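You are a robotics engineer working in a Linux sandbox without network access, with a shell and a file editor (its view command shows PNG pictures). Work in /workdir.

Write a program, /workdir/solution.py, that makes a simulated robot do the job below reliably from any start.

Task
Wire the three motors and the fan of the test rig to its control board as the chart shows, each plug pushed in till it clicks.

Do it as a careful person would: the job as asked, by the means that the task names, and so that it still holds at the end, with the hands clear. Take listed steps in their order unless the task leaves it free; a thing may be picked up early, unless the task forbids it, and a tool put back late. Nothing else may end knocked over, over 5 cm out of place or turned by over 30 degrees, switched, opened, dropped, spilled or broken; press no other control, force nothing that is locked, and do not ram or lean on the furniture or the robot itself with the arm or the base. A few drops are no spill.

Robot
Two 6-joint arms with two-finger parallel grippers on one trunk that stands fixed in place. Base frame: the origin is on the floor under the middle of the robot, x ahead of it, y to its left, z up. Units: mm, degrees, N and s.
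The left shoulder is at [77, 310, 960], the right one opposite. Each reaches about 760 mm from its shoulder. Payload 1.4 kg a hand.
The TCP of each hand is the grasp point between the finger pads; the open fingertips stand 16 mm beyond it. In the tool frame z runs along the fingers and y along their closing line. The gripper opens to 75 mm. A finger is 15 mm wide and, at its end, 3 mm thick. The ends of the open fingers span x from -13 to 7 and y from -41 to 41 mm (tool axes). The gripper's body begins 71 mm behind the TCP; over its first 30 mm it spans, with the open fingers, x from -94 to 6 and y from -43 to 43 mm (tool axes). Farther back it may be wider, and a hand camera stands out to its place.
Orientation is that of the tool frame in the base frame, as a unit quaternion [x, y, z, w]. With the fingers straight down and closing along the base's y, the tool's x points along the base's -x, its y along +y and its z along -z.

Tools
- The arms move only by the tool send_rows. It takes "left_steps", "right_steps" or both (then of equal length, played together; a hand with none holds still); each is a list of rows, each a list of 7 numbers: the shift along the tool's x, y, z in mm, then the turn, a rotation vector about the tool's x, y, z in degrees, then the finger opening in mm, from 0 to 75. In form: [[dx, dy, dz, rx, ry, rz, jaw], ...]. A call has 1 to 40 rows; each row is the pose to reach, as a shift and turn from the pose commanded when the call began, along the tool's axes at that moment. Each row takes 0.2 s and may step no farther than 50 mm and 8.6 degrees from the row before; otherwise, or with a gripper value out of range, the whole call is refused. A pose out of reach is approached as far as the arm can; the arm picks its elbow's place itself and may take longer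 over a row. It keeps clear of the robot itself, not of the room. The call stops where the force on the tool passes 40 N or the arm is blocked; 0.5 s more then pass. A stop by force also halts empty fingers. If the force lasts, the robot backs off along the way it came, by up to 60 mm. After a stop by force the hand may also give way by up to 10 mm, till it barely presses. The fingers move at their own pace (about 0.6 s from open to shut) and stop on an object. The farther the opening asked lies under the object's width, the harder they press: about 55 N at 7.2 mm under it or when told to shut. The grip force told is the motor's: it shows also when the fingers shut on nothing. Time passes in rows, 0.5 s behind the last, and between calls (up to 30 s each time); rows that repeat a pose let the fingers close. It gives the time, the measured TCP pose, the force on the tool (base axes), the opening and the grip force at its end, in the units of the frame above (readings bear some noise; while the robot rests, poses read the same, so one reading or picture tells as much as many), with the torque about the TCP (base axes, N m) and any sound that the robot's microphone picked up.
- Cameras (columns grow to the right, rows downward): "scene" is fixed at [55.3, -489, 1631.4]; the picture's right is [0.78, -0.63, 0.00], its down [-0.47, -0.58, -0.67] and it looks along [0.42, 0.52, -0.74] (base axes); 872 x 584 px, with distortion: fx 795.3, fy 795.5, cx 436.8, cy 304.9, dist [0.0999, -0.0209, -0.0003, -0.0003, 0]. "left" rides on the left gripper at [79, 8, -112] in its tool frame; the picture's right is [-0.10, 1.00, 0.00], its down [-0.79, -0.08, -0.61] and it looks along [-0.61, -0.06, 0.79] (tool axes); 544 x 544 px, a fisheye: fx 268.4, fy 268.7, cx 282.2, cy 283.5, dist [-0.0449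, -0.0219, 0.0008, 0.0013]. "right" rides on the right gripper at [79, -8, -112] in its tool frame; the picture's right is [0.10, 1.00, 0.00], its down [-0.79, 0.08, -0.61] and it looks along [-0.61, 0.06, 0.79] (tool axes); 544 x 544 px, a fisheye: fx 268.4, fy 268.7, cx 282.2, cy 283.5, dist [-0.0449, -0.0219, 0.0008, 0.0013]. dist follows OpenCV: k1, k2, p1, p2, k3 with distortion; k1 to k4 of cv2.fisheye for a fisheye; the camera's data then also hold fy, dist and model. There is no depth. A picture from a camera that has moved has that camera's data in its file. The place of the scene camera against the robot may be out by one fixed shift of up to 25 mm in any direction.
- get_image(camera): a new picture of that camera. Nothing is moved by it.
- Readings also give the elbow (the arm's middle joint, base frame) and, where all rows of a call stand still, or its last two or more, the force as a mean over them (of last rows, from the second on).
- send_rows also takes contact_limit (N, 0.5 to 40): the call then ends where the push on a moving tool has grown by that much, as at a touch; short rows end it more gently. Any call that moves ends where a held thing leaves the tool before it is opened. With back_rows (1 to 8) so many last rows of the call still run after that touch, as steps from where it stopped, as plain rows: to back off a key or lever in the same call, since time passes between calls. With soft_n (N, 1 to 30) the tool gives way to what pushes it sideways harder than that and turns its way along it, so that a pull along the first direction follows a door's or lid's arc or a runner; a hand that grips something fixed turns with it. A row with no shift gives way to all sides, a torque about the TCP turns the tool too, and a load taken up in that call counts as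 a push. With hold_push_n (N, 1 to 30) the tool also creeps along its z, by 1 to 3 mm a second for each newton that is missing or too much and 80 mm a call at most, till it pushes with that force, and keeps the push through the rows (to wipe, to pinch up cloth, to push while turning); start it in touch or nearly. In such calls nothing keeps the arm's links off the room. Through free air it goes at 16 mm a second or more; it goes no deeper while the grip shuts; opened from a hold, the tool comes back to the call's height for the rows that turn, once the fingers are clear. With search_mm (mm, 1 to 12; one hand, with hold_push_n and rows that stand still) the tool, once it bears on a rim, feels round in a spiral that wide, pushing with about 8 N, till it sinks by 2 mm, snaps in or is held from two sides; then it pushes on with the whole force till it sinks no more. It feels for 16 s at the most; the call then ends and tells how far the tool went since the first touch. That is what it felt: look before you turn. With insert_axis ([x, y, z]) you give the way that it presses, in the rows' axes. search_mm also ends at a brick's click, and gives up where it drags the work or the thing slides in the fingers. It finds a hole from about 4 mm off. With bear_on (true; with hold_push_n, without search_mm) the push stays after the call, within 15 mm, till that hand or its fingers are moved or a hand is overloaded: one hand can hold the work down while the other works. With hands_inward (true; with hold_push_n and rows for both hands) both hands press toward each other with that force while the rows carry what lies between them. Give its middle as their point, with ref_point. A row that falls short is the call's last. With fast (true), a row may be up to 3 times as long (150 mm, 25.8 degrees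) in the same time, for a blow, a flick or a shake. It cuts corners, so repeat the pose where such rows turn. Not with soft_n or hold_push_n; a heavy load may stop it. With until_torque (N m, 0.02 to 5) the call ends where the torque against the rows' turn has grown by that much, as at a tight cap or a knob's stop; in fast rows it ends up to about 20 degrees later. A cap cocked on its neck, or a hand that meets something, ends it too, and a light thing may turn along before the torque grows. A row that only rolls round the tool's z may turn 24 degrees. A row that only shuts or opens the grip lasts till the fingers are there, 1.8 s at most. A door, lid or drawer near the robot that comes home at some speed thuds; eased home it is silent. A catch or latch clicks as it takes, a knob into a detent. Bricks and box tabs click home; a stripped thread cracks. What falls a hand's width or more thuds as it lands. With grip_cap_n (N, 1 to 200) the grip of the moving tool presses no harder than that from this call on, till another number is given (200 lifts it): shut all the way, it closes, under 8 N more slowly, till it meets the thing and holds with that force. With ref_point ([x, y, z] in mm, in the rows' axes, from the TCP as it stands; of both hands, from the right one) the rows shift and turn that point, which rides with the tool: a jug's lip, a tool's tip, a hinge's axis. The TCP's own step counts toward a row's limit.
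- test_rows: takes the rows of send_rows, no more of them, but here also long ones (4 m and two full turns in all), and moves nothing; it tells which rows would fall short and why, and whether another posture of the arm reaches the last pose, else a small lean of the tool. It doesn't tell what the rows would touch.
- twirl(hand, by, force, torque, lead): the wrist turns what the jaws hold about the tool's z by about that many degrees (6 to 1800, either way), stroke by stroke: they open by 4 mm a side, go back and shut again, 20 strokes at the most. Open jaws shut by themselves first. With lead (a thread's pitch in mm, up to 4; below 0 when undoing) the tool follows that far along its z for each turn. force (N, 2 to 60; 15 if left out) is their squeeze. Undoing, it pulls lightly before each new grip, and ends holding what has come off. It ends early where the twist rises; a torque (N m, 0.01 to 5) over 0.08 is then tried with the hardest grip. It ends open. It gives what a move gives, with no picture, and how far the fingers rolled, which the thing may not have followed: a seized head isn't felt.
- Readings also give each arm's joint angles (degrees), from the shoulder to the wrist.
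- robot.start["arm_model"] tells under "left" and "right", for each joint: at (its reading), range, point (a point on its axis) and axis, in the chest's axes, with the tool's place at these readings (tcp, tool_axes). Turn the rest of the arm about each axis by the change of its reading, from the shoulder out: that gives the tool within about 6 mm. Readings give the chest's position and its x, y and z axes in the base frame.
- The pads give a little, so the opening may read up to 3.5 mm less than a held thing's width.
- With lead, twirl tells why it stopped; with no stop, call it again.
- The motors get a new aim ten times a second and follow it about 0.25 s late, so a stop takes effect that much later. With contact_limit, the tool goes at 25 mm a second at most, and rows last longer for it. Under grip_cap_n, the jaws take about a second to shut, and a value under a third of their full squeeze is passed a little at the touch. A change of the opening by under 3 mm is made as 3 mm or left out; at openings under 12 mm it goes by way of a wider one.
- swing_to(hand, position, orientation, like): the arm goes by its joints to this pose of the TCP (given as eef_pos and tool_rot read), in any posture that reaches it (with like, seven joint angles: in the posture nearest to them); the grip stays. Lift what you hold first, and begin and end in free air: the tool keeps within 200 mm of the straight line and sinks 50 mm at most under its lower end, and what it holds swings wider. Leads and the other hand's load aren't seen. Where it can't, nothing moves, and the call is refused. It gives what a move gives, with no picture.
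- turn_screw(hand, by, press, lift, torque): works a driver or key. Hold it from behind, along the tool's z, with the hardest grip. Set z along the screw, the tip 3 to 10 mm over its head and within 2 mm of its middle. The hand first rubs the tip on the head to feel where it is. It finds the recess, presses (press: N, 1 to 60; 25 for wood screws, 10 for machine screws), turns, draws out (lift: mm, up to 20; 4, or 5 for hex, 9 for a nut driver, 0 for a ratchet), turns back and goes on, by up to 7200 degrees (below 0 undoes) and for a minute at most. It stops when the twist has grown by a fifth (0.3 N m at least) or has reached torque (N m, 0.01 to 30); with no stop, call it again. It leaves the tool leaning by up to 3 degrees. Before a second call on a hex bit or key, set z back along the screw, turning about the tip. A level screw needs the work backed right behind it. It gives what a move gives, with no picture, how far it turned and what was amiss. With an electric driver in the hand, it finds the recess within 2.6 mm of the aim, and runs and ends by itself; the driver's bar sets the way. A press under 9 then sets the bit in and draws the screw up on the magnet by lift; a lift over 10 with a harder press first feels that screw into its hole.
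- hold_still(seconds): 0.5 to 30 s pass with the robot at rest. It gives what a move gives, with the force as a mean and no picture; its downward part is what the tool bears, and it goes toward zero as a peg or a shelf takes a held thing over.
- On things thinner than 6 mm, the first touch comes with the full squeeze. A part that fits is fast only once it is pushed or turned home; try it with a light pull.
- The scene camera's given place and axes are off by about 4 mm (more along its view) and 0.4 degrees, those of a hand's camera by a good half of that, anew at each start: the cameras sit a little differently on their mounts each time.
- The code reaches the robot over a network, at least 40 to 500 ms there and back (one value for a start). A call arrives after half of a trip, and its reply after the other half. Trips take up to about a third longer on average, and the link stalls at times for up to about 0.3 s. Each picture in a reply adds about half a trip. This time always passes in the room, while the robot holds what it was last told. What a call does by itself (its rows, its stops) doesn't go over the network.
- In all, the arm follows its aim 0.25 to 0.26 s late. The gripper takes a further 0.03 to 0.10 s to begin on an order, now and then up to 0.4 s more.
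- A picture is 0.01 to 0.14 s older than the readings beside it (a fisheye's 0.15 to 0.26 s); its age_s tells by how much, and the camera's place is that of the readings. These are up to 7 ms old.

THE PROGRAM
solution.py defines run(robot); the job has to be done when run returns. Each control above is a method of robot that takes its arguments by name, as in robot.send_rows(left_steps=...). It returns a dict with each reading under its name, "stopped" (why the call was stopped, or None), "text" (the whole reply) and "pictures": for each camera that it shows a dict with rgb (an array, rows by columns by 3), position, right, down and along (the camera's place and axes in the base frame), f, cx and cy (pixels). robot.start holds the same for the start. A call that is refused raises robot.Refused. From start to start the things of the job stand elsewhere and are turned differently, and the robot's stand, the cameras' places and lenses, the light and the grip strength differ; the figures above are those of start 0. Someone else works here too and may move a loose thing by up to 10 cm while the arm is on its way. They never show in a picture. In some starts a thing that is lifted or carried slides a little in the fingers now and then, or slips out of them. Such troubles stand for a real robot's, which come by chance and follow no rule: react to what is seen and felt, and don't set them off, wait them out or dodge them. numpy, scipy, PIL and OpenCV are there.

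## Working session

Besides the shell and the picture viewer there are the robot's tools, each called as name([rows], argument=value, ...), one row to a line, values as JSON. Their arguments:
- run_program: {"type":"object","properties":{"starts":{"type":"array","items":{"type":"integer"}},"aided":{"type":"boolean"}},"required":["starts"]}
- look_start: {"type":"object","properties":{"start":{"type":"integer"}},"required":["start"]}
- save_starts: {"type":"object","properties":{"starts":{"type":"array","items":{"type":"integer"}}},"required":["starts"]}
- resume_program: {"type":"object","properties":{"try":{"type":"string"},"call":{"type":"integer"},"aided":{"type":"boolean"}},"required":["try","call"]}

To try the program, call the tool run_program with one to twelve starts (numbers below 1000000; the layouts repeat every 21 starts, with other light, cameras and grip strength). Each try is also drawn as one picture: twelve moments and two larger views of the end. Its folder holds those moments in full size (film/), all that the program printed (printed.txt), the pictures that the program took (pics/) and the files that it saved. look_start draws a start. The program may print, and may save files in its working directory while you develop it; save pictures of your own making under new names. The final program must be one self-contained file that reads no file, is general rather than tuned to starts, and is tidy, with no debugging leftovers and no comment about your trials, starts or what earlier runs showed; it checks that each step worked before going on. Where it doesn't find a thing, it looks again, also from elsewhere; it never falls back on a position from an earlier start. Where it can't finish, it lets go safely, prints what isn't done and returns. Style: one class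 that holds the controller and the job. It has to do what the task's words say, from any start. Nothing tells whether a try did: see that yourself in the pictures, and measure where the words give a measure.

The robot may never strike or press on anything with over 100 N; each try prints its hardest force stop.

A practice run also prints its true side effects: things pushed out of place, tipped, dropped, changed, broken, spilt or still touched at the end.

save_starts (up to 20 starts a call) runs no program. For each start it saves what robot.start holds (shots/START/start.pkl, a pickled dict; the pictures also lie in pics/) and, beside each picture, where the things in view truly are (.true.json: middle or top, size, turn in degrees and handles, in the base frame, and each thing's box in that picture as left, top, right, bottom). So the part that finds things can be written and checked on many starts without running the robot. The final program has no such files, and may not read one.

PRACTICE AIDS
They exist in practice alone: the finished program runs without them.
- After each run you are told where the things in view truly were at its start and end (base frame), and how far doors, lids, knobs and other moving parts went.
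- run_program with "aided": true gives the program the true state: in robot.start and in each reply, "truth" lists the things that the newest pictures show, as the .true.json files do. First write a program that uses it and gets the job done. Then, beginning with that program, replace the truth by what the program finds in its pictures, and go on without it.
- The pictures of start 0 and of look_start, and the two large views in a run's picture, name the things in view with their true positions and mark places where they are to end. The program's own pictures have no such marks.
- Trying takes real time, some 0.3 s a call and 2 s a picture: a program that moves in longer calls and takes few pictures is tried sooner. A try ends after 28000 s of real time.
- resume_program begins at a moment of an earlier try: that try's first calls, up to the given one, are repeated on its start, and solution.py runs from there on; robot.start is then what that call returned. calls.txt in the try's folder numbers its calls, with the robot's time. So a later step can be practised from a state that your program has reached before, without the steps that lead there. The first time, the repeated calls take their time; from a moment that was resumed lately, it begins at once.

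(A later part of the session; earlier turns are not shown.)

run_program(starts=[39,40,41,43,44,45,46,47,48,49])

```text
start 39: the program ran to its end; ended at 361 s after 290 calls; force stops 0; side effects: none; picture: runs/031_start39/film.png
truly, at the start (base frame, mm): green lead middle [296.0, 195.0, 757.0]; green plug middle [393.0, 244.0, 760.0], turned -91.0 degrees; green plug middle [392.0, 144.0, 760.0], turned -91.0 degrees; red lead middle [294.0, 40.0, 757.0]; red plug middle [391.0, 89.0, 760.0], turned -91.0 degrees; red plug middle [390.0, -11.0, 760.0], turned -91.0 degrees; blue lead middle [293.0, -115.0, 757.0]; blue plug middle [390.0, -66.0, 760.0], turned -91.0 degrees; blue plug middle [389.0, -166.0, 760.0], turned -91.0 degrees; fan lead middle [329.0, -300.0, 756.0]; yellow plug middle [388.0, -241.0, 761.0], turned -91.0 degrees; test rig middle [377.0, -41.0, 782.0], turned -91.0 degrees; wiring chart middle [640.0, -80.0, 873.0], turned -90.0 degrees
truly, at the end (base frame, mm): green lead middle [370.0, 93.0, 768.0]; green plug middle [453.0, 203.0, 776.0], turned -89.0 degrees; green plug middle [450.0, -20.0, 776.0], turned -94.0 degrees; red lead middle [355.0, 67.0, 763.0]; red plug middle [452.0, 108.0, 776.0], turned -91.0 degrees; red plug middle [451.0, 21.0, 776.0], turned -90.0 degrees; blue lead middle [355.0, -126.0, 764.0]; blue plug middle [450.0, -63.0, 776.0], turned -90.0 degrees; blue plug middle [448.0, -191.0, 776.0], turned -91.0 degrees; fan lead middle [362.0, -212.0, 759.0]; yellow plug middle [450.0, -105.0, 775.0], turned -91.0 degrees; test rig middle [377.0, -41.0, 782.0], turned -91.0 degrees; wiring chart middle [640.0, -80.0, 873.0], turned -90.0 degrees
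20 24 18 14 22 20 16

start 40: the program ran to its end; ended at 448 s after 285 calls; force stops 0; side effects: none; picture: runs/031_start40/film.png
truly, at the start (base frame, mm): green lead middle [325.0, 94.0, 757.0]; green plug middle [422.0, 143.0, 760.0], turned -91.0 degrees; green plug middle [421.0, 43.0, 760.0], turned -91.0 degrees; red lead middle [323.0, -61.0, 757.0]; red plug middle [420.0, -12.0, 760.0], turned -91.0 degrees; red plug middle [419.0, -112.0, 760.0], turned -91.0 degrees; blue lead middle [321.0, -216.0, 757.0]; blue plug middle [418.0, -167.0, 760.0], turned -91.0 degrees; blue plug middle [417.0, -267.0, 760.0], turned -91.0 degrees; fan lead middle [358.0, -401.0, 756.0]; yellow plug middle [416.0, -342.0, 761.0], turned -91.0 degrees; test rig middle [406.0, -142.0, 782.0], turned -91.0 degrees; wiring chart middle [706.0, -170.0, 873.0], turned -90.0 degrees
truly, at the end (base frame, mm): green lead middle [400.0, -9.0, 769.0]; green plug middle [482.0, 101.0, 776.0], turned -89.0 degrees; green plug middle [479.0, -122.0, 776.0], turned -93.0 degrees; red lead middle [384.0, -34.0, 764.0]; red plug middle [481.0, 7.0, 776.0], turned -92.0 degrees; red plug middle [480.0, -80.0, 776.0], turned -91.0 degrees; blue lead middle [384.0, -227.0, 764.0]; blue plug middle [479.0, -164.0, 776.0], turned -90.0 degrees; blue plug middle [477.0, -293.0, 776.0], turned -91.0 degrees; fan lead middle [390.0, -314.0, 760.0]; yellow plug middle [478.0, -206.0, 776.0], turned -91.0 degrees; test rig middle [406.0, -142.0, 782.0], turned -91.0 degrees; wiring chart middle [706.0, -170.0, 873.0], turned -90.0 degrees
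18 16 20 16 20 18 20

start 41: the program ran to its end; ended at 487 s after 314 calls; force stops 0; side effects: none; picture: runs/031_start41/film.png
truly, at the start (base frame, mm): green lead middle [351.0, 145.0, 757.0]; green plug middle [448.0, 195.0, 760.0], turned -90.0 degrees; green plug middle [448.0, 95.0, 760.0], turned -90.0 degrees; red lead middle [351.0, -10.0, 757.0]; red plug middle [448.0, 40.0, 760.0], turned -90.0 degrees; red plug middle [447.0, -60.0, 760.0], turned -90.0 degrees; blue lead middle [351.0, -165.0, 757.0]; blue plug middle [447.0, -115.0, 760.0], turned -90.0 degrees; blue plug middle [447.0, -215.0, 760.0], turned -90.0 degrees; fan lead middle [389.0, -350.0, 756.0]; yellow plug middle [448.0, -290.0, 761.0], turned -90.0 degrees; test rig middle [434.0, -90.0, 782.0], turned -90.0 degrees; wiring chart middle [696.0, -115.0, 873.0], turned -90.0 degrees
truly, at the end (base frame, mm): green lead middle [427.0, 43.0, 769.0]; green plug middle [508.0, 154.0, 776.0], turned -87.0 degrees; green plug middle [508.0, -69.0, 776.0], turned -92.0 degrees; red lead middle [411.0, 16.0, 763.0]; red plug middle [508.0, 60.0, 776.0], turned -91.0 degrees; red plug middle [508.0, -27.0, 776.0], turned -90.0 degrees; blue lead middle [413.0, -175.0, 764.0]; blue plug middle [508.0, -111.0, 776.0], turned -90.0 degrees; blue plug middle [508.0, -240.0, 776.0], turned -91.0 degrees; fan lead middle [421.0, -263.0, 760.0]; yellow plug middle [508.0, -153.0, 776.0], turned -90.0 degrees; test rig middle [435.0, -90.0, 782.0], turned -90.0 degrees; wiring chart middle [696.0, -115.0, 873.0], turned -90.0 degrees
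20 20 26! 18b 22 18 18 16

start 43: the program ran to its end; ended at 450 s after 300 calls; force stops 0; side effects: none; picture: runs/031_start43/film.png
truly, at the start (base frame, mm): green lead middle [329.0, 246.0, 757.0]; green plug middle [424.0, 298.0, 760.0], turned -88.0 degrees; green plug middle [427.0, 198.0, 760.0], turned -88.0 degrees; red lead middle [333.0, 90.0, 757.0]; red plug middle [428.0, 143.0, 760.0], turned -88.0 degrees; red plug middle [431.0, 43.0, 760.0], turned -88.0 degrees; blue lead middle [337.0, -64.0, 757.0]; blue plug middle [433.0, -12.0, 760.0], turned -88.0 degrees; blue plug middle [435.0, -112.0, 760.0], turned -88.0 degrees; fan lead middle [381.0, -248.0, 756.0]; yellow plug middle [437.0, -187.0, 761.0], turned -89.0 degrees; test rig middle [419.0, 13.0, 782.0], turned -88.0 degrees; wiring chart middle [703.0, -30.0, 873.0], turned -89.0 degrees
truly, at the end (base frame, mm): green lead middle [408.0, 146.0, 769.0]; green plug middle [486.0, 259.0, 776.0], turned -86.0 degrees; green plug middle [491.0, 36.0, 776.0], turned -91.0 degrees; red lead middle [393.0, 119.0, 764.0]; red plug middle [488.0, 165.0, 776.0], turned -89.0 degrees; red plug middle [490.0, 78.0, 776.0], turned -88.0 degrees; blue lead middle [399.0, -73.0, 764.0]; blue plug middle [493.0, -7.0, 776.0], turned -87.0 degrees; blue plug middle [495.0, -135.0, 776.0], turned -90.0 degrees; fan lead middle [410.0, -160.0, 759.0]; yellow plug middle [494.0, -48.0, 775.0], turned -89.0 degrees; test rig middle [419.0, 13.0, 782.0], turned -88.0 degrees
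16 20 22 18 14 16 22! 18b

start 44: the program ran to its end; ended at 390 s after 289 calls; force stops 0; side effects: none; picture: runs/031_start44/film.png
truly, at the start (base frame, mm): green lead middle [336.0, 339.0, 757.0]; green plug middle [434.0, 386.0, 760.0], turned -92.0 degrees; green plug middle [431.0, 287.0, 760.0], turned -92.0 degrees; red lead middle [332.0, 184.0, 757.0]; red plug middle [430.0, 232.0, 760.0], turned -92.0 degrees; red plug middle [427.0, 132.0, 760.0], turned -92.0 degrees; blue lead middle [328.0, 30.0, 757.0]; blue plug middle [426.0, 77.0, 760.0], turned -92.0 degrees; blue plug middle [423.0, -23.0, 760.0], turned -92.0 degrees; fan lead middle [361.0, -156.0, 756.0]; yellow plug middle [421.0, -98.0, 761.0], turned -92.0 degrees; test rig middle [413.0, 102.0, 782.0], turned -92.0 degrees; wiring chart middle [705.0, 83.0, 873.0], turned -90.0 degrees
truly, at the end (base frame, mm): green lead middle [412.0, 234.0, 768.0]; green plug middle [497.0, 343.0, 776.0], turned -89.0 degrees; green plug middle [489.0, 121.0, 776.0], turned -94.0 degrees; red lead middle [395.0, 208.0, 763.0]; red plug middle [493.0, 249.0, 776.0], turned -93.0 degrees; red plug middle [491.0, 162.0, 776.0], turned -91.0 degrees; blue lead middle [392.0, 18.0, 764.0]; blue plug middle [488.0, 78.0, 776.0], turned -91.0 degrees; blue plug middle [484.0, -51.0, 776.0], turned -93.0 degrees; fan lead middle [396.0, -70.0, 760.0]; yellow plug middle [487.0, 36.0, 776.0], turned -93.0 degrees; test rig middle [416.0, 102.0, 782.0], turned -92.0 degrees
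20 22 18 16 16 18 14

start 45: the program ran to its end; ended at 1573 s after 1327 calls; force stops 0; side effects: none; picture: runs/031_start45/film.png
truly, at the start (base frame, mm): green lead middle [301.0, 95.0, 757.0]; green plug middle [398.0, 145.0, 760.0], turned -90.0 degrees; green plug middle [398.0, 45.0, 760.0], turned -90.0 degrees; red lead middle [301.0, -60.0, 757.0]; red plug middle [397.0, -10.0, 760.0], turned -90.0 degrees; red plug middle [397.0, -110.0, 760.0], turned -90.0 degrees; blue lead middle [301.0, -215.0, 757.0]; blue plug middle [397.0, -165.0, 760.0], turned -90.0 degrees; blue plug middle [397.0, -265.0, 760.0], turned -90.0 degrees; fan lead middle [339.0, -400.0, 756.0]; yellow plug middle [398.0, -340.0, 761.0], turned -90.0 degrees; test rig middle [384.0, -140.0, 782.0], turned -90.0 degrees; wiring chart middle [650.0, -176.0, 873.0], turned -89.0 degrees
truly, at the end (base frame, mm): green lead middle [216.0, -32.0, 760.0]; green plug middle [304.0, 46.0, 775.0], turned -76.0 degrees; green plug middle [318.0, -89.0, 760.0], turned -91.0 degrees; red lead middle [237.0, -116.0, 763.0]; red plug middle [306.0, -44.0, 762.0], turned -77.0 degrees; red plug middle [351.0, -130.0, 776.0], turned -76.0 degrees; blue lead middle [298.0, -298.0, 764.0]; blue plug middle [373.0, -212.0, 776.0], turned -74.0 degrees; blue plug middle [406.0, -336.0, 776.0], turned -76.0 degrees; fan lead middle [328.0, -379.0, 760.0]; yellow plug middle [384.0, -252.0, 776.0], turned -75.0 degrees; test rig middle [297.0, -210.0, 782.0], turned -75.0 degrees; wiring chart middle [650.0, -176.0, 873.0], turned -89.0 degrees
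plug is no longer where it was
board Y: no loose green plug is in sight
board Y: the plug is no longer where it was
538 LOST rig
board Y: the rig isn't in sight
565 RAISED [ 58.8 109.9 -15. ] [ 47.  112.7   6.8 -15.8]
board Y: the fingers don't get round the plug
597 RAISED [ 58.8 109.9 -15.6] [ 47.1 112.7   6.7 -15.2]
board Y: the fingers don't get round the plug
629 RAISED [ 58.8 109.8 -15.5] [ 47.1 112.7   6.7 -16.2]
board Y: the fingers don't get round the plug
661 RAISED [ 58.8 109.9 -15.4] [ 47.2 112.8   6.5 -16. ]
board Y: the fingers don't get round the plug
693 RAISED [ 58.8 109.8 -15.6] [ 47.2 112.7   6.7 -15.7]
board Y: the fingers don't get round the plug
725 RAISED [ 58.9 109.8 -15.2] [ 47.2 112.7   6.6 -16.1]
board Y: the fingers don't get round the plug
781 RAISED [ 61.8 158.3  -1.9] [ 46.6 158.1   8.1  -1.9]
motor X: the fingers don't get round the plug
817 RAISED [ 61.4 158.2  -1.4] [ 46.7 158.1   8.1  -2.2]
motor X: the fingers don't get round the plug
853 RAISED [ 61.2 157.9  -2.5] [ 46.8 158.1   8.1  -3.3]
motor X: the fingers don't get round the plug
889 RAISED [ 61.2 157.8  -3. ] [ 46.6 158.3   8.2  -1.8]
motor X: the fingers don't get round the plug
925 RAISED [ 59.3 158.1  -1.6] [ 46.7 158.3   8.2  -2.5]
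motor X: the fingers don't get round the plug
961 RAISED [ 61.2 158.1  -1.7] [ 46.6 158.1   8.4  -3.2]
motor X: the fingers don't get round the plug
997 RAISED [ 61.5 158.   -2.5] [ 46.5 158.3   8.3  -1.9]
motor X: the fingers don't get round the plug
1033 RAISED [ 59.4 158.3  -1.6] [ 46.7 158.2   8.1  -0.9]
motor X: the fingers don't get round the plug
1067 RAISED [ 58.8 110.  -15.1] [ 47.3 112.7   6.4 -15.9]
board Y: the fingers don't get round the plug
1099 RAISED [ 58.9 109.9 -15.7] [ 47.3 112.7   6.5 -15.4]
board Y: the fingers don't get round the plug
1131 RAISED [ 58.8 109.7 -15.6] [ 47.4 112.7   6.3 -15.7]
board Y: the fingers don't get round the plug
1163 RAISED [ 59.  109.8 -15.4] [ 47.3 112.7   6.6 -16.1]
board Y: the fingers don't get round the plug
1195 RAISED [ 58.9 110.  -15.3] [ 47.3 112.6   6.5 -15.9]
board Y: the fingers don't get round the plug
1227 RAISED [ 58.9 109.9 -15.4] [ 47.3 112.6   6.5 -16.5]
board Y: the fingers don't get round the plug
1259 RAISED [ 58.8 109.8 -15.5] [ 47.4 112.7   6.4 -16.2]
board Y: the fingers don't get round the plug
1291 RAISED [ 58.9 110.  -15.1] [ 47.3 112.7   6.5 -15.9]
board Y: the fingers don't get round the plug
Not plugged in: motor X, board Y
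16 22 24! 32b! 22b 16b 14b 16b

start 46: the program ran to its end; ended at 429 s after 331 calls; force stops 0; side effects: none; picture: runs/031_start46/film.png
truly, at the start (base frame, mm): green lead middle [328.0, 237.0, 757.0]; green plug middle [423.0, 291.0, 760.0], turned -88.0 degrees; green plug middle [426.0, 191.0, 760.0], turned -88.0 degrees; red lead middle [333.0, 82.0, 757.0]; red plug middle [428.0, 136.0, 760.0], turned -88.0 degrees; red plug middle [431.0, 36.0, 760.0], turned -88.0 degrees; blue lead middle [338.0, -72.0, 757.0]; blue plug middle [433.0, -19.0, 760.0], turned -88.0 degrees; blue plug middle [436.0, -119.0, 760.0], turned -88.0 degrees; fan lead middle [383.0, -256.0, 756.0]; yellow plug middle [439.0, -194.0, 761.0], turned -88.0 degrees; test rig middle [419.0, 5.0, 782.0], turned -88.0 degrees; wiring chart middle [701.0, -17.0, 873.0], turned -91.0 degrees
truly, at the end (base frame, mm): green lead middle [416.0, 137.0, 769.0]; green plug middle [490.0, 253.0, 776.0], turned -84.0 degrees; green plug middle [502.0, 30.0, 776.0], turned -90.0 degrees; red lead middle [401.0, 110.0, 764.0]; red plug middle [495.0, 159.0, 776.0], turned -88.0 degrees; red plug middle [500.0, 71.0, 776.0], turned -86.0 degrees; blue lead middle [414.0, -81.0, 764.0]; blue plug middle [505.0, -12.0, 776.0], turned -86.0 degrees; blue plug middle [511.0, -141.0, 776.0], turned -88.0 degrees; fan lead middle [426.0, -166.0, 760.0]; yellow plug middle [507.0, -54.0, 776.0], turned -89.0 degrees; test rig middle [431.0, 5.0, 782.0], turned -87.0 degrees
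30 MISS [-0.1  1.7 -3.6]
43 MISS [-0.  -1.2  1.8]
20 18 18 18 18 18 20! 26b

start 47: the program ran to its end; ended at 435 s after 308 calls; force stops 0; side effects: none; picture: runs/031_start47/film.png
truly, at the start (base frame, mm): green lead middle [317.0, 142.0, 757.0]; green plug middle [413.0, 192.0, 760.0], turned -90.0 degrees; green plug middle [414.0, 92.0, 760.0], turned -90.0 degrees; red lead middle [317.0, -13.0, 757.0]; red plug middle [414.0, 37.0, 760.0], turned -90.0 degrees; red plug middle [414.0, -63.0, 760.0], turned -90.0 degrees; blue lead middle [318.0, -168.0, 757.0]; blue plug middle [415.0, -118.0, 760.0], turned -90.0 degrees; blue plug middle [415.0, -218.0, 760.0], turned -90.0 degrees; fan lead middle [357.0, -352.0, 756.0]; yellow plug middle [415.0, -293.0, 761.0], turned -90.0 degrees; test rig middle [402.0, -93.0, 782.0], turned -90.0 degrees; wiring chart middle [700.0, -99.0, 873.0], turned -89.0 degrees
truly, at the end (base frame, mm): green lead middle [399.0, 39.0, 769.0]; green plug middle [478.0, 152.0, 776.0], turned -87.0 degrees; green plug middle [481.0, -71.0, 776.0], turned -92.0 degrees; red lead middle [384.0, 13.0, 764.0]; red plug middle [480.0, 58.0, 776.0], turned -90.0 degrees; red plug middle [481.0, -29.0, 776.0], turned -89.0 degrees; blue lead middle [389.0, -179.0, 764.0]; blue plug middle [482.0, -113.0, 776.0], turned -89.0 degrees; blue plug middle [484.0, -242.0, 776.0], turned -90.0 degrees; fan lead middle [397.0, -265.0, 761.0]; yellow plug middle [482.0, -155.0, 777.0], turned -89.0 degrees; test rig middle [409.0, -93.0, 782.0], turned -89.0 degrees
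18 18 16 20 20 18 20! 22b

start 48: the program ran to its end; ended at 580 s after 458 calls; force stops 0; side effects: none; picture: runs/031_start48/film.png
truly, at the start (base frame, mm): green lead middle [351.0, 145.0, 757.0]; green plug middle [448.0, 195.0, 760.0], turned -90.0 degrees; green plug middle [448.0, 95.0, 760.0], turned -90.0 degrees; red lead middle [351.0, -10.0, 757.0]; red plug middle [448.0, 40.0, 760.0], turned -90.0 degrees; red plug middle [447.0, -60.0, 760.0], turned -90.0 degrees; blue lead middle [351.0, -165.0, 757.0]; blue plug middle [447.0, -115.0, 760.0], turned -90.0 degrees; blue plug middle [447.0, -215.0, 760.0], turned -90.0 degrees; fan lead middle [389.0, -350.0, 756.0]; yellow plug middle [448.0, -290.0, 761.0], turned -90.0 degrees
truly, at the end (base frame, mm): green lead middle [435.0, 44.0, 768.0]; green plug middle [517.0, 154.0, 776.0], turned -91.0 degrees; green plug middle [513.0, -69.0, 776.0], turned -94.0 degrees; red lead middle [418.0, 17.0, 764.0]; red plug middle [515.0, 60.0, 776.0], turned -92.0 degrees; red plug middle [514.0, -28.0, 776.0], turned -91.0 degrees; blue lead middle [416.0, -176.0, 764.0]; blue plug middle [511.0, -112.0, 776.0], turned -87.0 degrees; blue plug middle [510.0, -240.0, 776.0], turned -93.0 degrees; fan lead middle [423.0, -261.0, 760.0]; yellow plug middle [512.0, -154.0, 776.0], turned -90.0 degrees; test rig middle [440.0, -89.0, 782.0], turned -91.0 degrees
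109 !! stopped in row 5 (left hand): the held thing left the tool; the commanded pose is now the 
motor Y: the plug has slipped out of the fingers
board Y: the plug has slid in the fingers
motor Y: the plug is no longer where it was
369 RAISED [ 89.9 240.1  14.7] [ 63.2 238.8  19.4  16.1]
18 18 12! 14b 16b 16b 12b 22b

start 49: the program ran to its end; ended at 397 s after 306 calls; force stops 0; side effects: none; picture: runs/031_start49/film.png
truly, at the start (base frame, mm): green lead middle [301.0, 195.0, 757.0]; green plug middle [398.0, 245.0, 760.0], turned -90.0 degrees; green plug middle [398.0, 145.0, 760.0], turned -90.0 degrees; red lead middle [301.0, 40.0, 757.0]; red plug middle [398.0, 90.0, 760.0], turned -90.0 degrees; red plug middle [397.0, -10.0, 760.0], turned -90.0 degrees; blue lead middle [301.0, -115.0, 757.0]; blue plug middle [397.0, -65.0, 760.0], turned -90.0 degrees; blue plug middle [397.0, -165.0, 760.0], turned -90.0 degrees; fan lead middle [339.0, -300.0, 756.0]; yellow plug middle [398.0, -240.0, 761.0], turned -90.0 degrees; test rig middle [384.0, -40.0, 782.0], turned -90.0 degrees; wiring chart middle [640.0, -80.0, 873.0], turned -90.0 degrees
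truly, at the end (base frame, mm): green lead middle [376.0, 92.0, 768.0]; green plug middle [457.0, 204.0, 776.0], turned -86.0 degrees; green plug middle [457.0, -19.0, 776.0], turned -93.0 degrees; red lead middle [361.0, 67.0, 763.0]; red plug middle [457.0, 110.0, 776.0], turned -92.0 degrees; red plug middle [457.0, 22.0, 776.0], turned -89.0 degrees; blue lead middle [363.0, -125.0, 764.0]; blue plug middle [458.0, -61.0, 776.0], turned -89.0 degrees; blue plug middle [456.0, -190.0, 776.0], turned -92.0 degrees; fan lead middle [371.0, -212.0, 760.0]; yellow plug middle [458.0, -103.0, 776.0], turned -90.0 degrees; test rig middle [385.0, -40.0, 782.0], turned -90.0 degrees; wiring chart middle [640.0, -80.0, 873.0], turned -90.0 degrees
16 16 18 18 22 16 22! 22b
```

```bash
cd /workdir; ls; wc -l core.py job.py dev.py; cat core.py
```

```text
__pycache__
an1.py
an2.py
askew.py
ba.py
ba0.pkl
ba1.pkl
build.py
core.py
core_v1.py
dev.py
devlib.py
drop.py
dv.py
e1.py
ed.py
exp.py
job.py
job_old.py
job_v1.py
kin.py
lg.py
model0.py
model1.py
mont.py
off1.py
off2.py
off3.py
off4.py
off5.py
off6.py
off7.py
ov.py
pics
res.py
runs
shots
solution.py
st.py
start0
startviews.pkl
t1.py
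t2.py
t3.py
trk.py
v1.py
v2.py
v3.py
v4.py
v5.py
v6.py
view
  358 core.py
  692 job.py
   38 dev.py
 1088 total
"""Wires the three motors and the fan of the test rig to its control board.

The arms' readings are several degrees off, so every step is steered by the hand cameras: an edge
model of the rig gives the hand's true pose, and an edge model of the plug gives the plug's.

Frames (mm, 4x4 matrices). Rig: origin in the middle of the plate's top, x toward the sockets,
y to the left, z up. Plug: origin in the middle of its body's front face, x along its nose.
"""
from contextlib import suppress

import cv2
import numpy as np
from scipy.ndimage import correlate1d
from scipy.spatial.transform import Rotation

HANDS = {"left": 1, "right": -1}

# The chart: each lead with its sockets, from left to right.
CHART = {"red": ["motor X", "board X"], "green": ["motor Y", "board Y"],
         "blue": ["board Z", "motor Z"], "yellow": ["board FAN"]}

# The rig's dimensions.
PLATE_HEIGHT = 754.0
PLATE = (143, 329, 4)  # half its depth, half its width, its thickness
FACE_X, SOCKET_Z = 83.5, 20.7
SOCKET_Y = {"motor Y": 244.9, "motor X": 149.9, "board X": 63.1, "board Y": 21.0,
            "board Z": -21.0, "board FAN": -63.0, "motor Z": -149.9}
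BOARD_LETTERS = [  # strokes of X, Y, Z and FAN on the board's face: y, z to y, z
    (67.8, 46.8, 58.1, 33.6), (58.5, 46.7, 68.3, 33.4), (25.5, 46.8, 21.1, 38.9), (16.6, 46.9, 21, 39),
    (21, 39, 21, 33.2), (-15.8, 45.6, -26, 45.6), (-25.1, 45.4, -16, 34.5), (-15.5, 34.6, -26.5, 34.5),
    (-47.7, 46, -47.7, 33.8), (-47, 45.2, -55.5, 45.3), (-48, 39.6, -55, 39.5), (-60.7, 46.1, -57, 33.7),
    (-62.1, 46.1, -65.9, 33.9), (-70, 46, -70.1, 34), (-78.3, 46, -78, 34), (-70.9, 45.8, -77.7, 34.1)]
PLUG_Z = 22.1  # the height of a plug's axis in its socket
NOSE = 10.8  # how far a plug's nose stands out of its body
ASKEW = 60  # a plug that points farther away from the sockets than this is turned first (degrees)
GAP_HOME = 4.2  # a plug that is fully in shows less gap than this between its body and the socket's face
GAP_LATCHED = 7.5  # with more gap than this, a plug that had clicked in has come out again

# How much of red, green and blue shows each material against its surroundings.
TINT = {"light": np.array([1, 1, 1]) / 3, "dark": np.array([-1, -1, -1]) / 3,
        "orange": np.array([.8, 0, -.8]), "grey": np.array([-.8, 0, .8]),
        "red": np.array([.6, -1, .4]), "green": np.array([-.5, 1, -.5]),
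        "blue": np.array([-.7, 0, .7]), "yellow": np.array([.4, .4, -.8])}
# Each plug's hue, how far that may be off, and its least saturation.
PAINT = {"red": (0, 13, .45), "green": (125, 35, .27), "blue": (217, 22, .38), "yellow": (47, 10, .5)}

SEARCH_X = 420  # the middle of the arms' reach, round which the rig is sought
JOINT_STIFFNESS = np.array([80, 80, 80, 80, 10, 10, 10.0])  # N m / rad
FINGERS_DOWN = np.diag([-1.0, 1, -1, 1])
FINGERTIP = np.array([5.0, 0, 16])


def frame(shift=(0, 0, 0), turn=(0, 0, 0)):
    """The pose with this origin and this rotation vector (degrees)."""
    pose = np.eye(4)
    pose[:3, :3] = Rotation.from_rotvec(turn, degrees=True).as_matrix()
    pose[:3, 3] = shift
    return pose


def turn_of(pose):
    return Rotation.from_matrix(pose[:3, :3]).as_rotvec(degrees=True)


def heading(pose):
    return np.degrees(np.arctan2(pose[1, 0], pose[0, 0]))


def inverse(pose):
    return np.linalg.inv(pose)


def apply(pose, points):
    return np.asarray(points, float) @ pose[:3, :3].T + pose[:3, 3]


def unit(vectors):
    return vectors / (np.linalg.norm(vectors, axis=-1, keepdims=True) + 1e-12)


def arm_at(model, angles):
    """The tool's pose in the chest's frame at these joint angles, and its Jacobian (m, rad)."""
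    moved, axes = np.eye(4), []
    for at, point, axis, angle in zip(model["at"], np.array(model["point"]), np.array(model["axis"]), angles):
        axes.append((apply(moved, point), moved[:3, :3] @ axis))
        moved = moved @ frame(point, axis * (angle - at)) @ frame(-point)
    tool = moved @ frame(model["tcp"], Rotation.from_matrix(np.transpose(model["tool_axes"])).as_rotvec(degrees=True))
    return tool, np.array([np.r_[np.cross(axis, tool[:3, 3] - point) / 1000, axis] for point, axis in axes]).T


def project(picture, points):
    """Pixels of points that are given in the axes of a fisheye camera."""
    off = np.hypot(points[..., 0], points[..., 1]) + 1e-9
    angle = np.arctan2(off, points[..., 2])
    scale = angle * np.polyval([*picture["dist"][3::-1], 1], angle ** 2) / off
    return points[..., :2] * scale[..., None] * [picture["f"], picture["fy"]] + [picture["cx"], picture["cy"]]


def sample(image, pixels):
    """The image's values at an array of pixel places; zero outside it."""
    flat = pixels.reshape(-1, 2).astype(np.float32)
    rows = np.pad(flat, ((0, 1024 - len(flat) % 1024), (0, 0))).reshape(-1, 1024, 2)
    values = cv2.remap(image, rows, None, cv2.INTER_LINEAR).reshape(-1, *image.shape[2:])
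    return values[:len(flat)].reshape(*pixels.shape[:-1], *image.shape[2:])


def edge(start, end, out, tint, face, other=None, line=False, pitch=1.5, trim=1.2):
    """Points along one edge of a model. It shows where just one of its two faces is seen.

    The tint lies on the side opposite to `out`, or, with `line`, on the edge itself.
    """
    start, end, face = (np.array(a, float) for a in (start, end, face))
    length = np.linalg.norm(end - start)
    trim = min(trim, length / 3)
    count = max(1, round((length - 2 * trim) / pitch))
    along = (end - start) / length
    steps = trim + (length - 2 * trim) * (np.arange(count) + .5) / count
    shared = dict(along=along, out=out, tint=TINT[tint], face=face, other=-face if other is None else other,
                  line=line, flat=other is None, span=min(pitch, length))
    points = {key: np.repeat(np.array([value], float), count, 0) for key, value in shared.items()}
    return {"at": start + steps[:, None] * along, **points}


def join(models):
    return {key: np.concatenate([model[key] for model in models]) for key in models[0]}


def pick(model, chosen):
    return {key: values[chosen] for key, values in model.items()}


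def ring(corners, normal, tint, **options):
    """The rim of a flat convex patch."""
    corners = np.array(corners, float)
    return join([edge(a, b, (a + b) / 2 - corners.mean(0), tint, normal, **options)
                 for a, b in zip(corners, np.roll(corners, -1, 0))])


def prism(outline, back, front, tint, **options):
    """The edges of a body with a regular or rectangular outline (y, z) that runs along x."""
    corners = np.c_[np.zeros(len(outline)), outline]
    following = np.roll(corners, -1, 0)
    faces = unit((corners + following) / 2 - corners.mean(0))
    x = np.array([1.0, 0, 0])
    edges = []
    for a, b, face, before in zip(corners, following, faces, np.roll(faces, 1, 0)):
        edges.append(edge(a + back * x, a + front * x, face + before, tint, face, before, **options))
        for end, cap in ((back, -x), (front, x)):
            edges.append(edge(a + end * x, b + end * x, face + cap, tint, face, cap, **options))
    return join(edges)


def rectangle(a, b, half_a, half_b):
    return np.array([a, b]) + np.array([(-1, -1), (1, -1), (1, 1), (-1, 1)]) * [half_a, half_b]


def circle(a, b, radius, corners):
    angles = 2 * np.pi * (np.arange(corners) + .5) / corners
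    return np.array([a, b]) + radius * np.c_[np.cos(angles), np.sin(angles)]


def corners_of(low, high):
    return np.array(np.meshgrid(*zip(low, high)), float).reshape(3, -1).T


def rig_model():
    """The edges of the plate, the labels, the motors' socket blocks and the control board."""
    up, front = np.array([0, 0, 1.0]), np.array([-1.0, 0, 0])

    def on_face(outline):
        return np.c_[np.full(len(outline), FACE_X), outline]

    def label(y, half):
        return ring(np.c_[rectangle(70.4, y, 6.6, half), np.zeros(4)], up, "light")

    board = prism(rectangle(0, 25.2, 88.9, 24.8), FACE_X, FACE_X + 60, "dark")
    parts = [pick(board, (board["at"][:, 0] == FACE_X) & (board["at"][:, 2] < 49) | (board["at"][:, 2] < .5)),
             label(-248.4, 13.8), edge((-142, -328, 0), (-142, 329, 0), front, "grey", up, pitch=6)]
    for y in (329, -328):
        side = np.array([0, np.sign(y), 0])
        parts.append(edge((-142, y, 0), (140, y, 0), side, "grey", up, side, pitch=6))
    for name, y in SOCKET_Y.items():
        if name.startswith("motor"):
            block = prism(rectangle(y, 22.65, 18.45, 22.65), FACE_X, FACE_X + 13.1, "orange")
            parts += [pick(block, (block["at"][:, 0] == FACE_X) | (block["at"][:, 2] > 45)), label(y, 25.2),
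                      ring(on_face(rectangle(y, SOCKET_Z, 7.3, 4.4)), front, "grey")]
        else:
            outline = circle(y, SOCKET_Z, 3.7, 8) if name == "board FAN" else rectangle(y, SOCKET_Z, 6.9, 3.9)
            parts.append(ring(on_face(outline), front, "light", line=True))
    for y0, z0, y1, z1 in BOARD_LETTERS:
        parts.append(edge((FACE_X, y0, z0), (FACE_X, y1, z1), (0, z1 - z0, y0 - y1), "light", front, line=True))
    return join(parts)


def rig_blocks():
    """The boxes (low corner, high corner) that hide parts of the rig behind them."""
    motors = [y for name, y in SOCKET_Y.items() if name.startswith("motor")]
    return [((FACE_X, -88.5, .6), (FACE_X + 60, 88.5, 50))] + \
        [((FACE_X, y - 18, .2), (FACE_X + 13, y + 18, 45)) for y in motors] + \
        [((FACE_X + 15, y - 21, 0), (FACE_X + 57, y + 21, 43)) for y in motors]


def socket_at(name, depth=0.0):
    """The pose of a plug that is in line with this socket, with its body so far from the socket's face."""
    return frame((FACE_X + depth, SOCKET_Y[name], PLUG_Z))


def plug_size(colour):
    """The length of a plug's body, its width and the height of its axis when it lies."""
    return (26.3, 12.3, 7.1) if colour == "yellow" else (24.0, 16.0, 6.2)


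def lying_at(colour, x, y, yaw=0.0):
    """The pose of a plug that lies at this place, on the plate or beside it."""
    ground = 0 if abs(x) < PLATE[0] and abs(y) < PLATE[1] else -PLATE[2]
    return frame((x, y, ground + plug_size(colour)[2]), (0, 0, yaw))


def lies(plug):
    """Whether a plug in this pose lies loose, rather than sticking in a socket."""
    return plug[2, 3] < PLUG_Z - 6


def grip_for(colour, yaw):
    """The hand's pose in a plug's frame that takes it by its sides.

    It leans, to keep clear of the sockets. A plug that has to be turned first is taken from straight above.
    """
    x, turn = (-20, (0, -35, 0)) if abs(yaw) < ASKEW else (-12, (0, 0, 180 * (abs(yaw) > 130)))
    return frame((x, 0, 18 - plug_size(colour)[2]), turn) @ FINGERS_DOWN


def plug_model(colour):
    """The outline of a plug's body, and the upper rim of the dark sleeve in which its cable leaves it."""
    length = plug_size(colour)[0]
    section, radius = (circle(0, 0, 6.65, 24), 3.7) if colour == "yellow" else (rectangle(0, 0, 8.2, 5.3), 3.2)
    body = prism(section, -length, 0, colour, pitch=1)
    sleeve = ring(np.c_[np.full(12, -length), circle(0, 0, radius, 12)], (-1, 0, 0), colour, pitch=1, trim=.2)
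    x, y, _ = body["at"].T
    return join([pick(body, (x > .1 - length) | (abs(y) > 4.2)),
                 pick(dict(sleeve, out=-sleeve["out"]), sleeve["at"][:, 2] > 0)])


def without_shade(picture):
    """The picture with its brightness evened out, so that only the colours tell things apart."""
    image = cv2.GaussianBlur(picture["rgb"].astype(np.float32), (0, 0), .5)
    return dict(picture, rgb=110 * image / (image.mean(2, keepdims=True) + 25))


def paint_in(hsv, colour):
    """One where a picture's hue, saturation and brightness are those of this colour's plugs, else zero."""
    (hue, fullness, value), (middle, width, least) = hsv, PAINT[colour]
    return np.float32((abs((hue - middle + 180) % 360 - 180) < width) & (fullness > least) & (value > .2))


def finger_model(gap):
    """The fingers' outlines in the tool frame, as the hand's camera sees them."""
    inner = [((5, 0, 15.1), (-6, 0, 15.1)), ((-4.9, 0, 16), (-16.2, 0, 3.5)), ((-16.8, 0, 3.5), (-43.3, 0, -38))]
    outer = [((5, 2.7, 15), (6, 6.6, -12)), ((6.5, 8.3, -18), (10, 16.7, -48))]
    return join([edge(*((np.array(ends) + (0, gap / 2, 0)) * (1, side, 1)), (0, side * way, 0), "dark", (1, 0, 0))
                 for side in (1, -1) for way, edges in ((-1, inner), (1, outer)) for ends in edges])


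def hand_solids(gap):
    """Convex parts that enclose the fingers and the gripper's body, in the tool frame."""
    finger = np.array([(6, 0, 16), (-6, 0, 16), (6, 3, 16), (-6, 3, 16), (-18, 0, 3), (-60, 0, -62),
                       (13, 0, -66), (11, 18, -50), (13, 20, -68), (-60, 20, -66)]) + (0, gap / 2, 0)
    return [finger, finger * (1, -1, 1), corners_of((-90, -45, -85), (10, 45, -66)),
            corners_of((-75, -30, -200), (-15, 30, -85))]


def free_mask(picture, solids, margin):
    """One where the picture shows the scene past these convex solids (camera axes), else zero."""
    mask = np.zeros(picture["rgb"].shape[:2], np.uint8)
    cv2.circle(mask, (round(picture["cx"]), round(picture["cy"])), round(1.02 * picture["f"]), 1, -1)
    for solid in solids:
        if (solid[:, 2] > 0).all():
            cv2.fillConvexPoly(mask, cv2.convexHull(project(picture, solid).round().astype(np.int32)), 0)
    return cv2.erode(mask, np.ones((2 * margin + 1,) * 2, np.uint8)).astype(np.float32)


def in_sight(model, picture, pose, mask, blocks=()):
    """The model's points that the camera sees, with their pixels, edge directions and weights."""
    sight = inverse(pose)[:3, 3] - model["at"]
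    facing, other = ((unit(sight) * model[key]).sum(1) for key in ("face", "other"))
    points = apply(pose, model["at"])
    seen = (facing * other < 0) & ((facing > .15) | (model["flat"] == 0)) & (points[:, 2] > 20)
    seen &= sample(mask, project(picture, points)) > .99
    for low, high in blocks:
        reach = (np.array([low, high])[:, None] - model["at"]) / (sight + 1e-9)
        enter, leave = reach.min(0).max(1), reach.max(0).min(1)
        seen &= (leave < enter + .002) | (leave < .002)
    part = pick(model, seen)
    pixel, ahead, beside = (project(picture, apply(pose, part["at"] + .1 * unit(step)))
                            for step in (np.zeros(3), part["along"], part["out"]))
    tangent = unit(ahead - pixel)
    normal = tangent[:, ::-1] * (-1, 1)
    normal *= np.sign(((beside - pixel) * normal).sum(1))[:, None]
    weight = np.minimum(1, np.linalg.norm(ahead - pixel, axis=1) * 10 * part["span"] / 3)
    return dict(part, pixel=pixel, tangent=tangent, normal=normal, weight=weight)


def trace(image, part, radius):
    """Seeks each point's edge across its line. Gives the pixels found and how clear they are (0 to 1)."""
    offsets = np.arange(-radius - 2.5, radius + 2.6, .5)
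    across = part["pixel"][:, None] + offsets[:, None] * part["normal"][:, None]
    colours = sum(sample(image, across + k * part["tangent"][:, None]) for k in (-1, 0, 1)) / 3
    profile = np.einsum("ndc,nc->nd", colours, part["tint"])
    x = np.arange(-5, 6) / 2
    step, ridge = -x * np.exp(-x * x / 1.62), (1 - x * x / 1.96) * np.exp(-x * x / 3.92)
    answers = [correlate1d(profile, k / k[k > 0].sum(), 1) for k in (step, ridge - ridge.mean())]
    answer, offsets = np.where(part["line"][:, None] > 0, answers[1], answers[0])[:, 4:-4], offsets[5:-5]
    before, middle, after = answer[:, :-2], answer[:, 1:-1], answer[:, 2:]
    peaks = np.where((middle > before) & (middle >= after), middle * np.exp(-.7 * (offsets / radius) ** 2), 0)
    best = np.arange(len(peaks)), peaks.argmax(1)
    bend = np.minimum(before[best] - 2 * middle[best] + after[best], -1e-6)
    found = peaks[best] > 0
    offset = np.where(found, offsets[best[1]] + .25 * (before[best] - after[best]) / bend, 0)
    return part["pixel"] + offset[:, None] * part["normal"], found * np.clip((middle[best] - 2) / 10, 0, 1)


def fit(picture, model, place, spread, radii, mask, blocks=()):
    """Fits a model to a picture. `place` gives the model's pose in the camera's axes for six numbers,
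    which are expected to lie within `spread` of zero.

    Gives these numbers and the share of the edges in sight that match.
    """
    image = picture["rgb"].astype(np.float32)
    prior = np.diag(1 / np.array(spread, float) ** 2)
    state, share = np.zeros(6), 0.0
    for radius in radii:
        part = in_sight(model, picture, place(state), mask, blocks)
        if part["weight"].sum() < 6:
            return state, 0.0
        found, clear = trace(image, part, radius)
        scale = max(radius / 5, .45)

        def misses(x):
            return ((found - project(picture, apply(place(x), part["at"]))) * part["normal"]).sum(1)

        miss = misses(state)
        slope = np.stack([(miss - misses(state + step)) * 1e3 for step in np.eye(6) * 1e-3], 1)
        for _ in range(3):
            weight = clear * part["weight"] / (1 + (miss / scale) ** 2) / (2 * scale) ** 2
            information = slope.T @ (slope * weight[:, None]) + prior
            state = state + np.linalg.solve(information, slope.T @ (weight * miss) - prior @ state)
            miss = misses(state)
        share = np.average((clear > .1) & (abs(miss) < 1), weights=part["weight"])
    return state, share


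def scores(picture, part, poses, mask, blur):
    """How well the edges in `part` would suit the picture at each of these poses."""
    image = cv2.GaussianBlur(picture["rgb"].astype(np.float32), (0, 0), blur)
    pixels = project(picture, part["at"] @ poses[:, :3, :3].transpose(0, 2, 1) + poses[:, None, :3, 3])
    step = 1.5 * blur * part["normal"]
    contrast = np.einsum("hnc,nc->hn", sample(image, pixels - step) - sample(image, pixels + step), part["tint"])
    return (np.clip(contrast, -10, 20) * sample(mask, pixels)) @ (part["weight"] * (part["line"] == 0))
```

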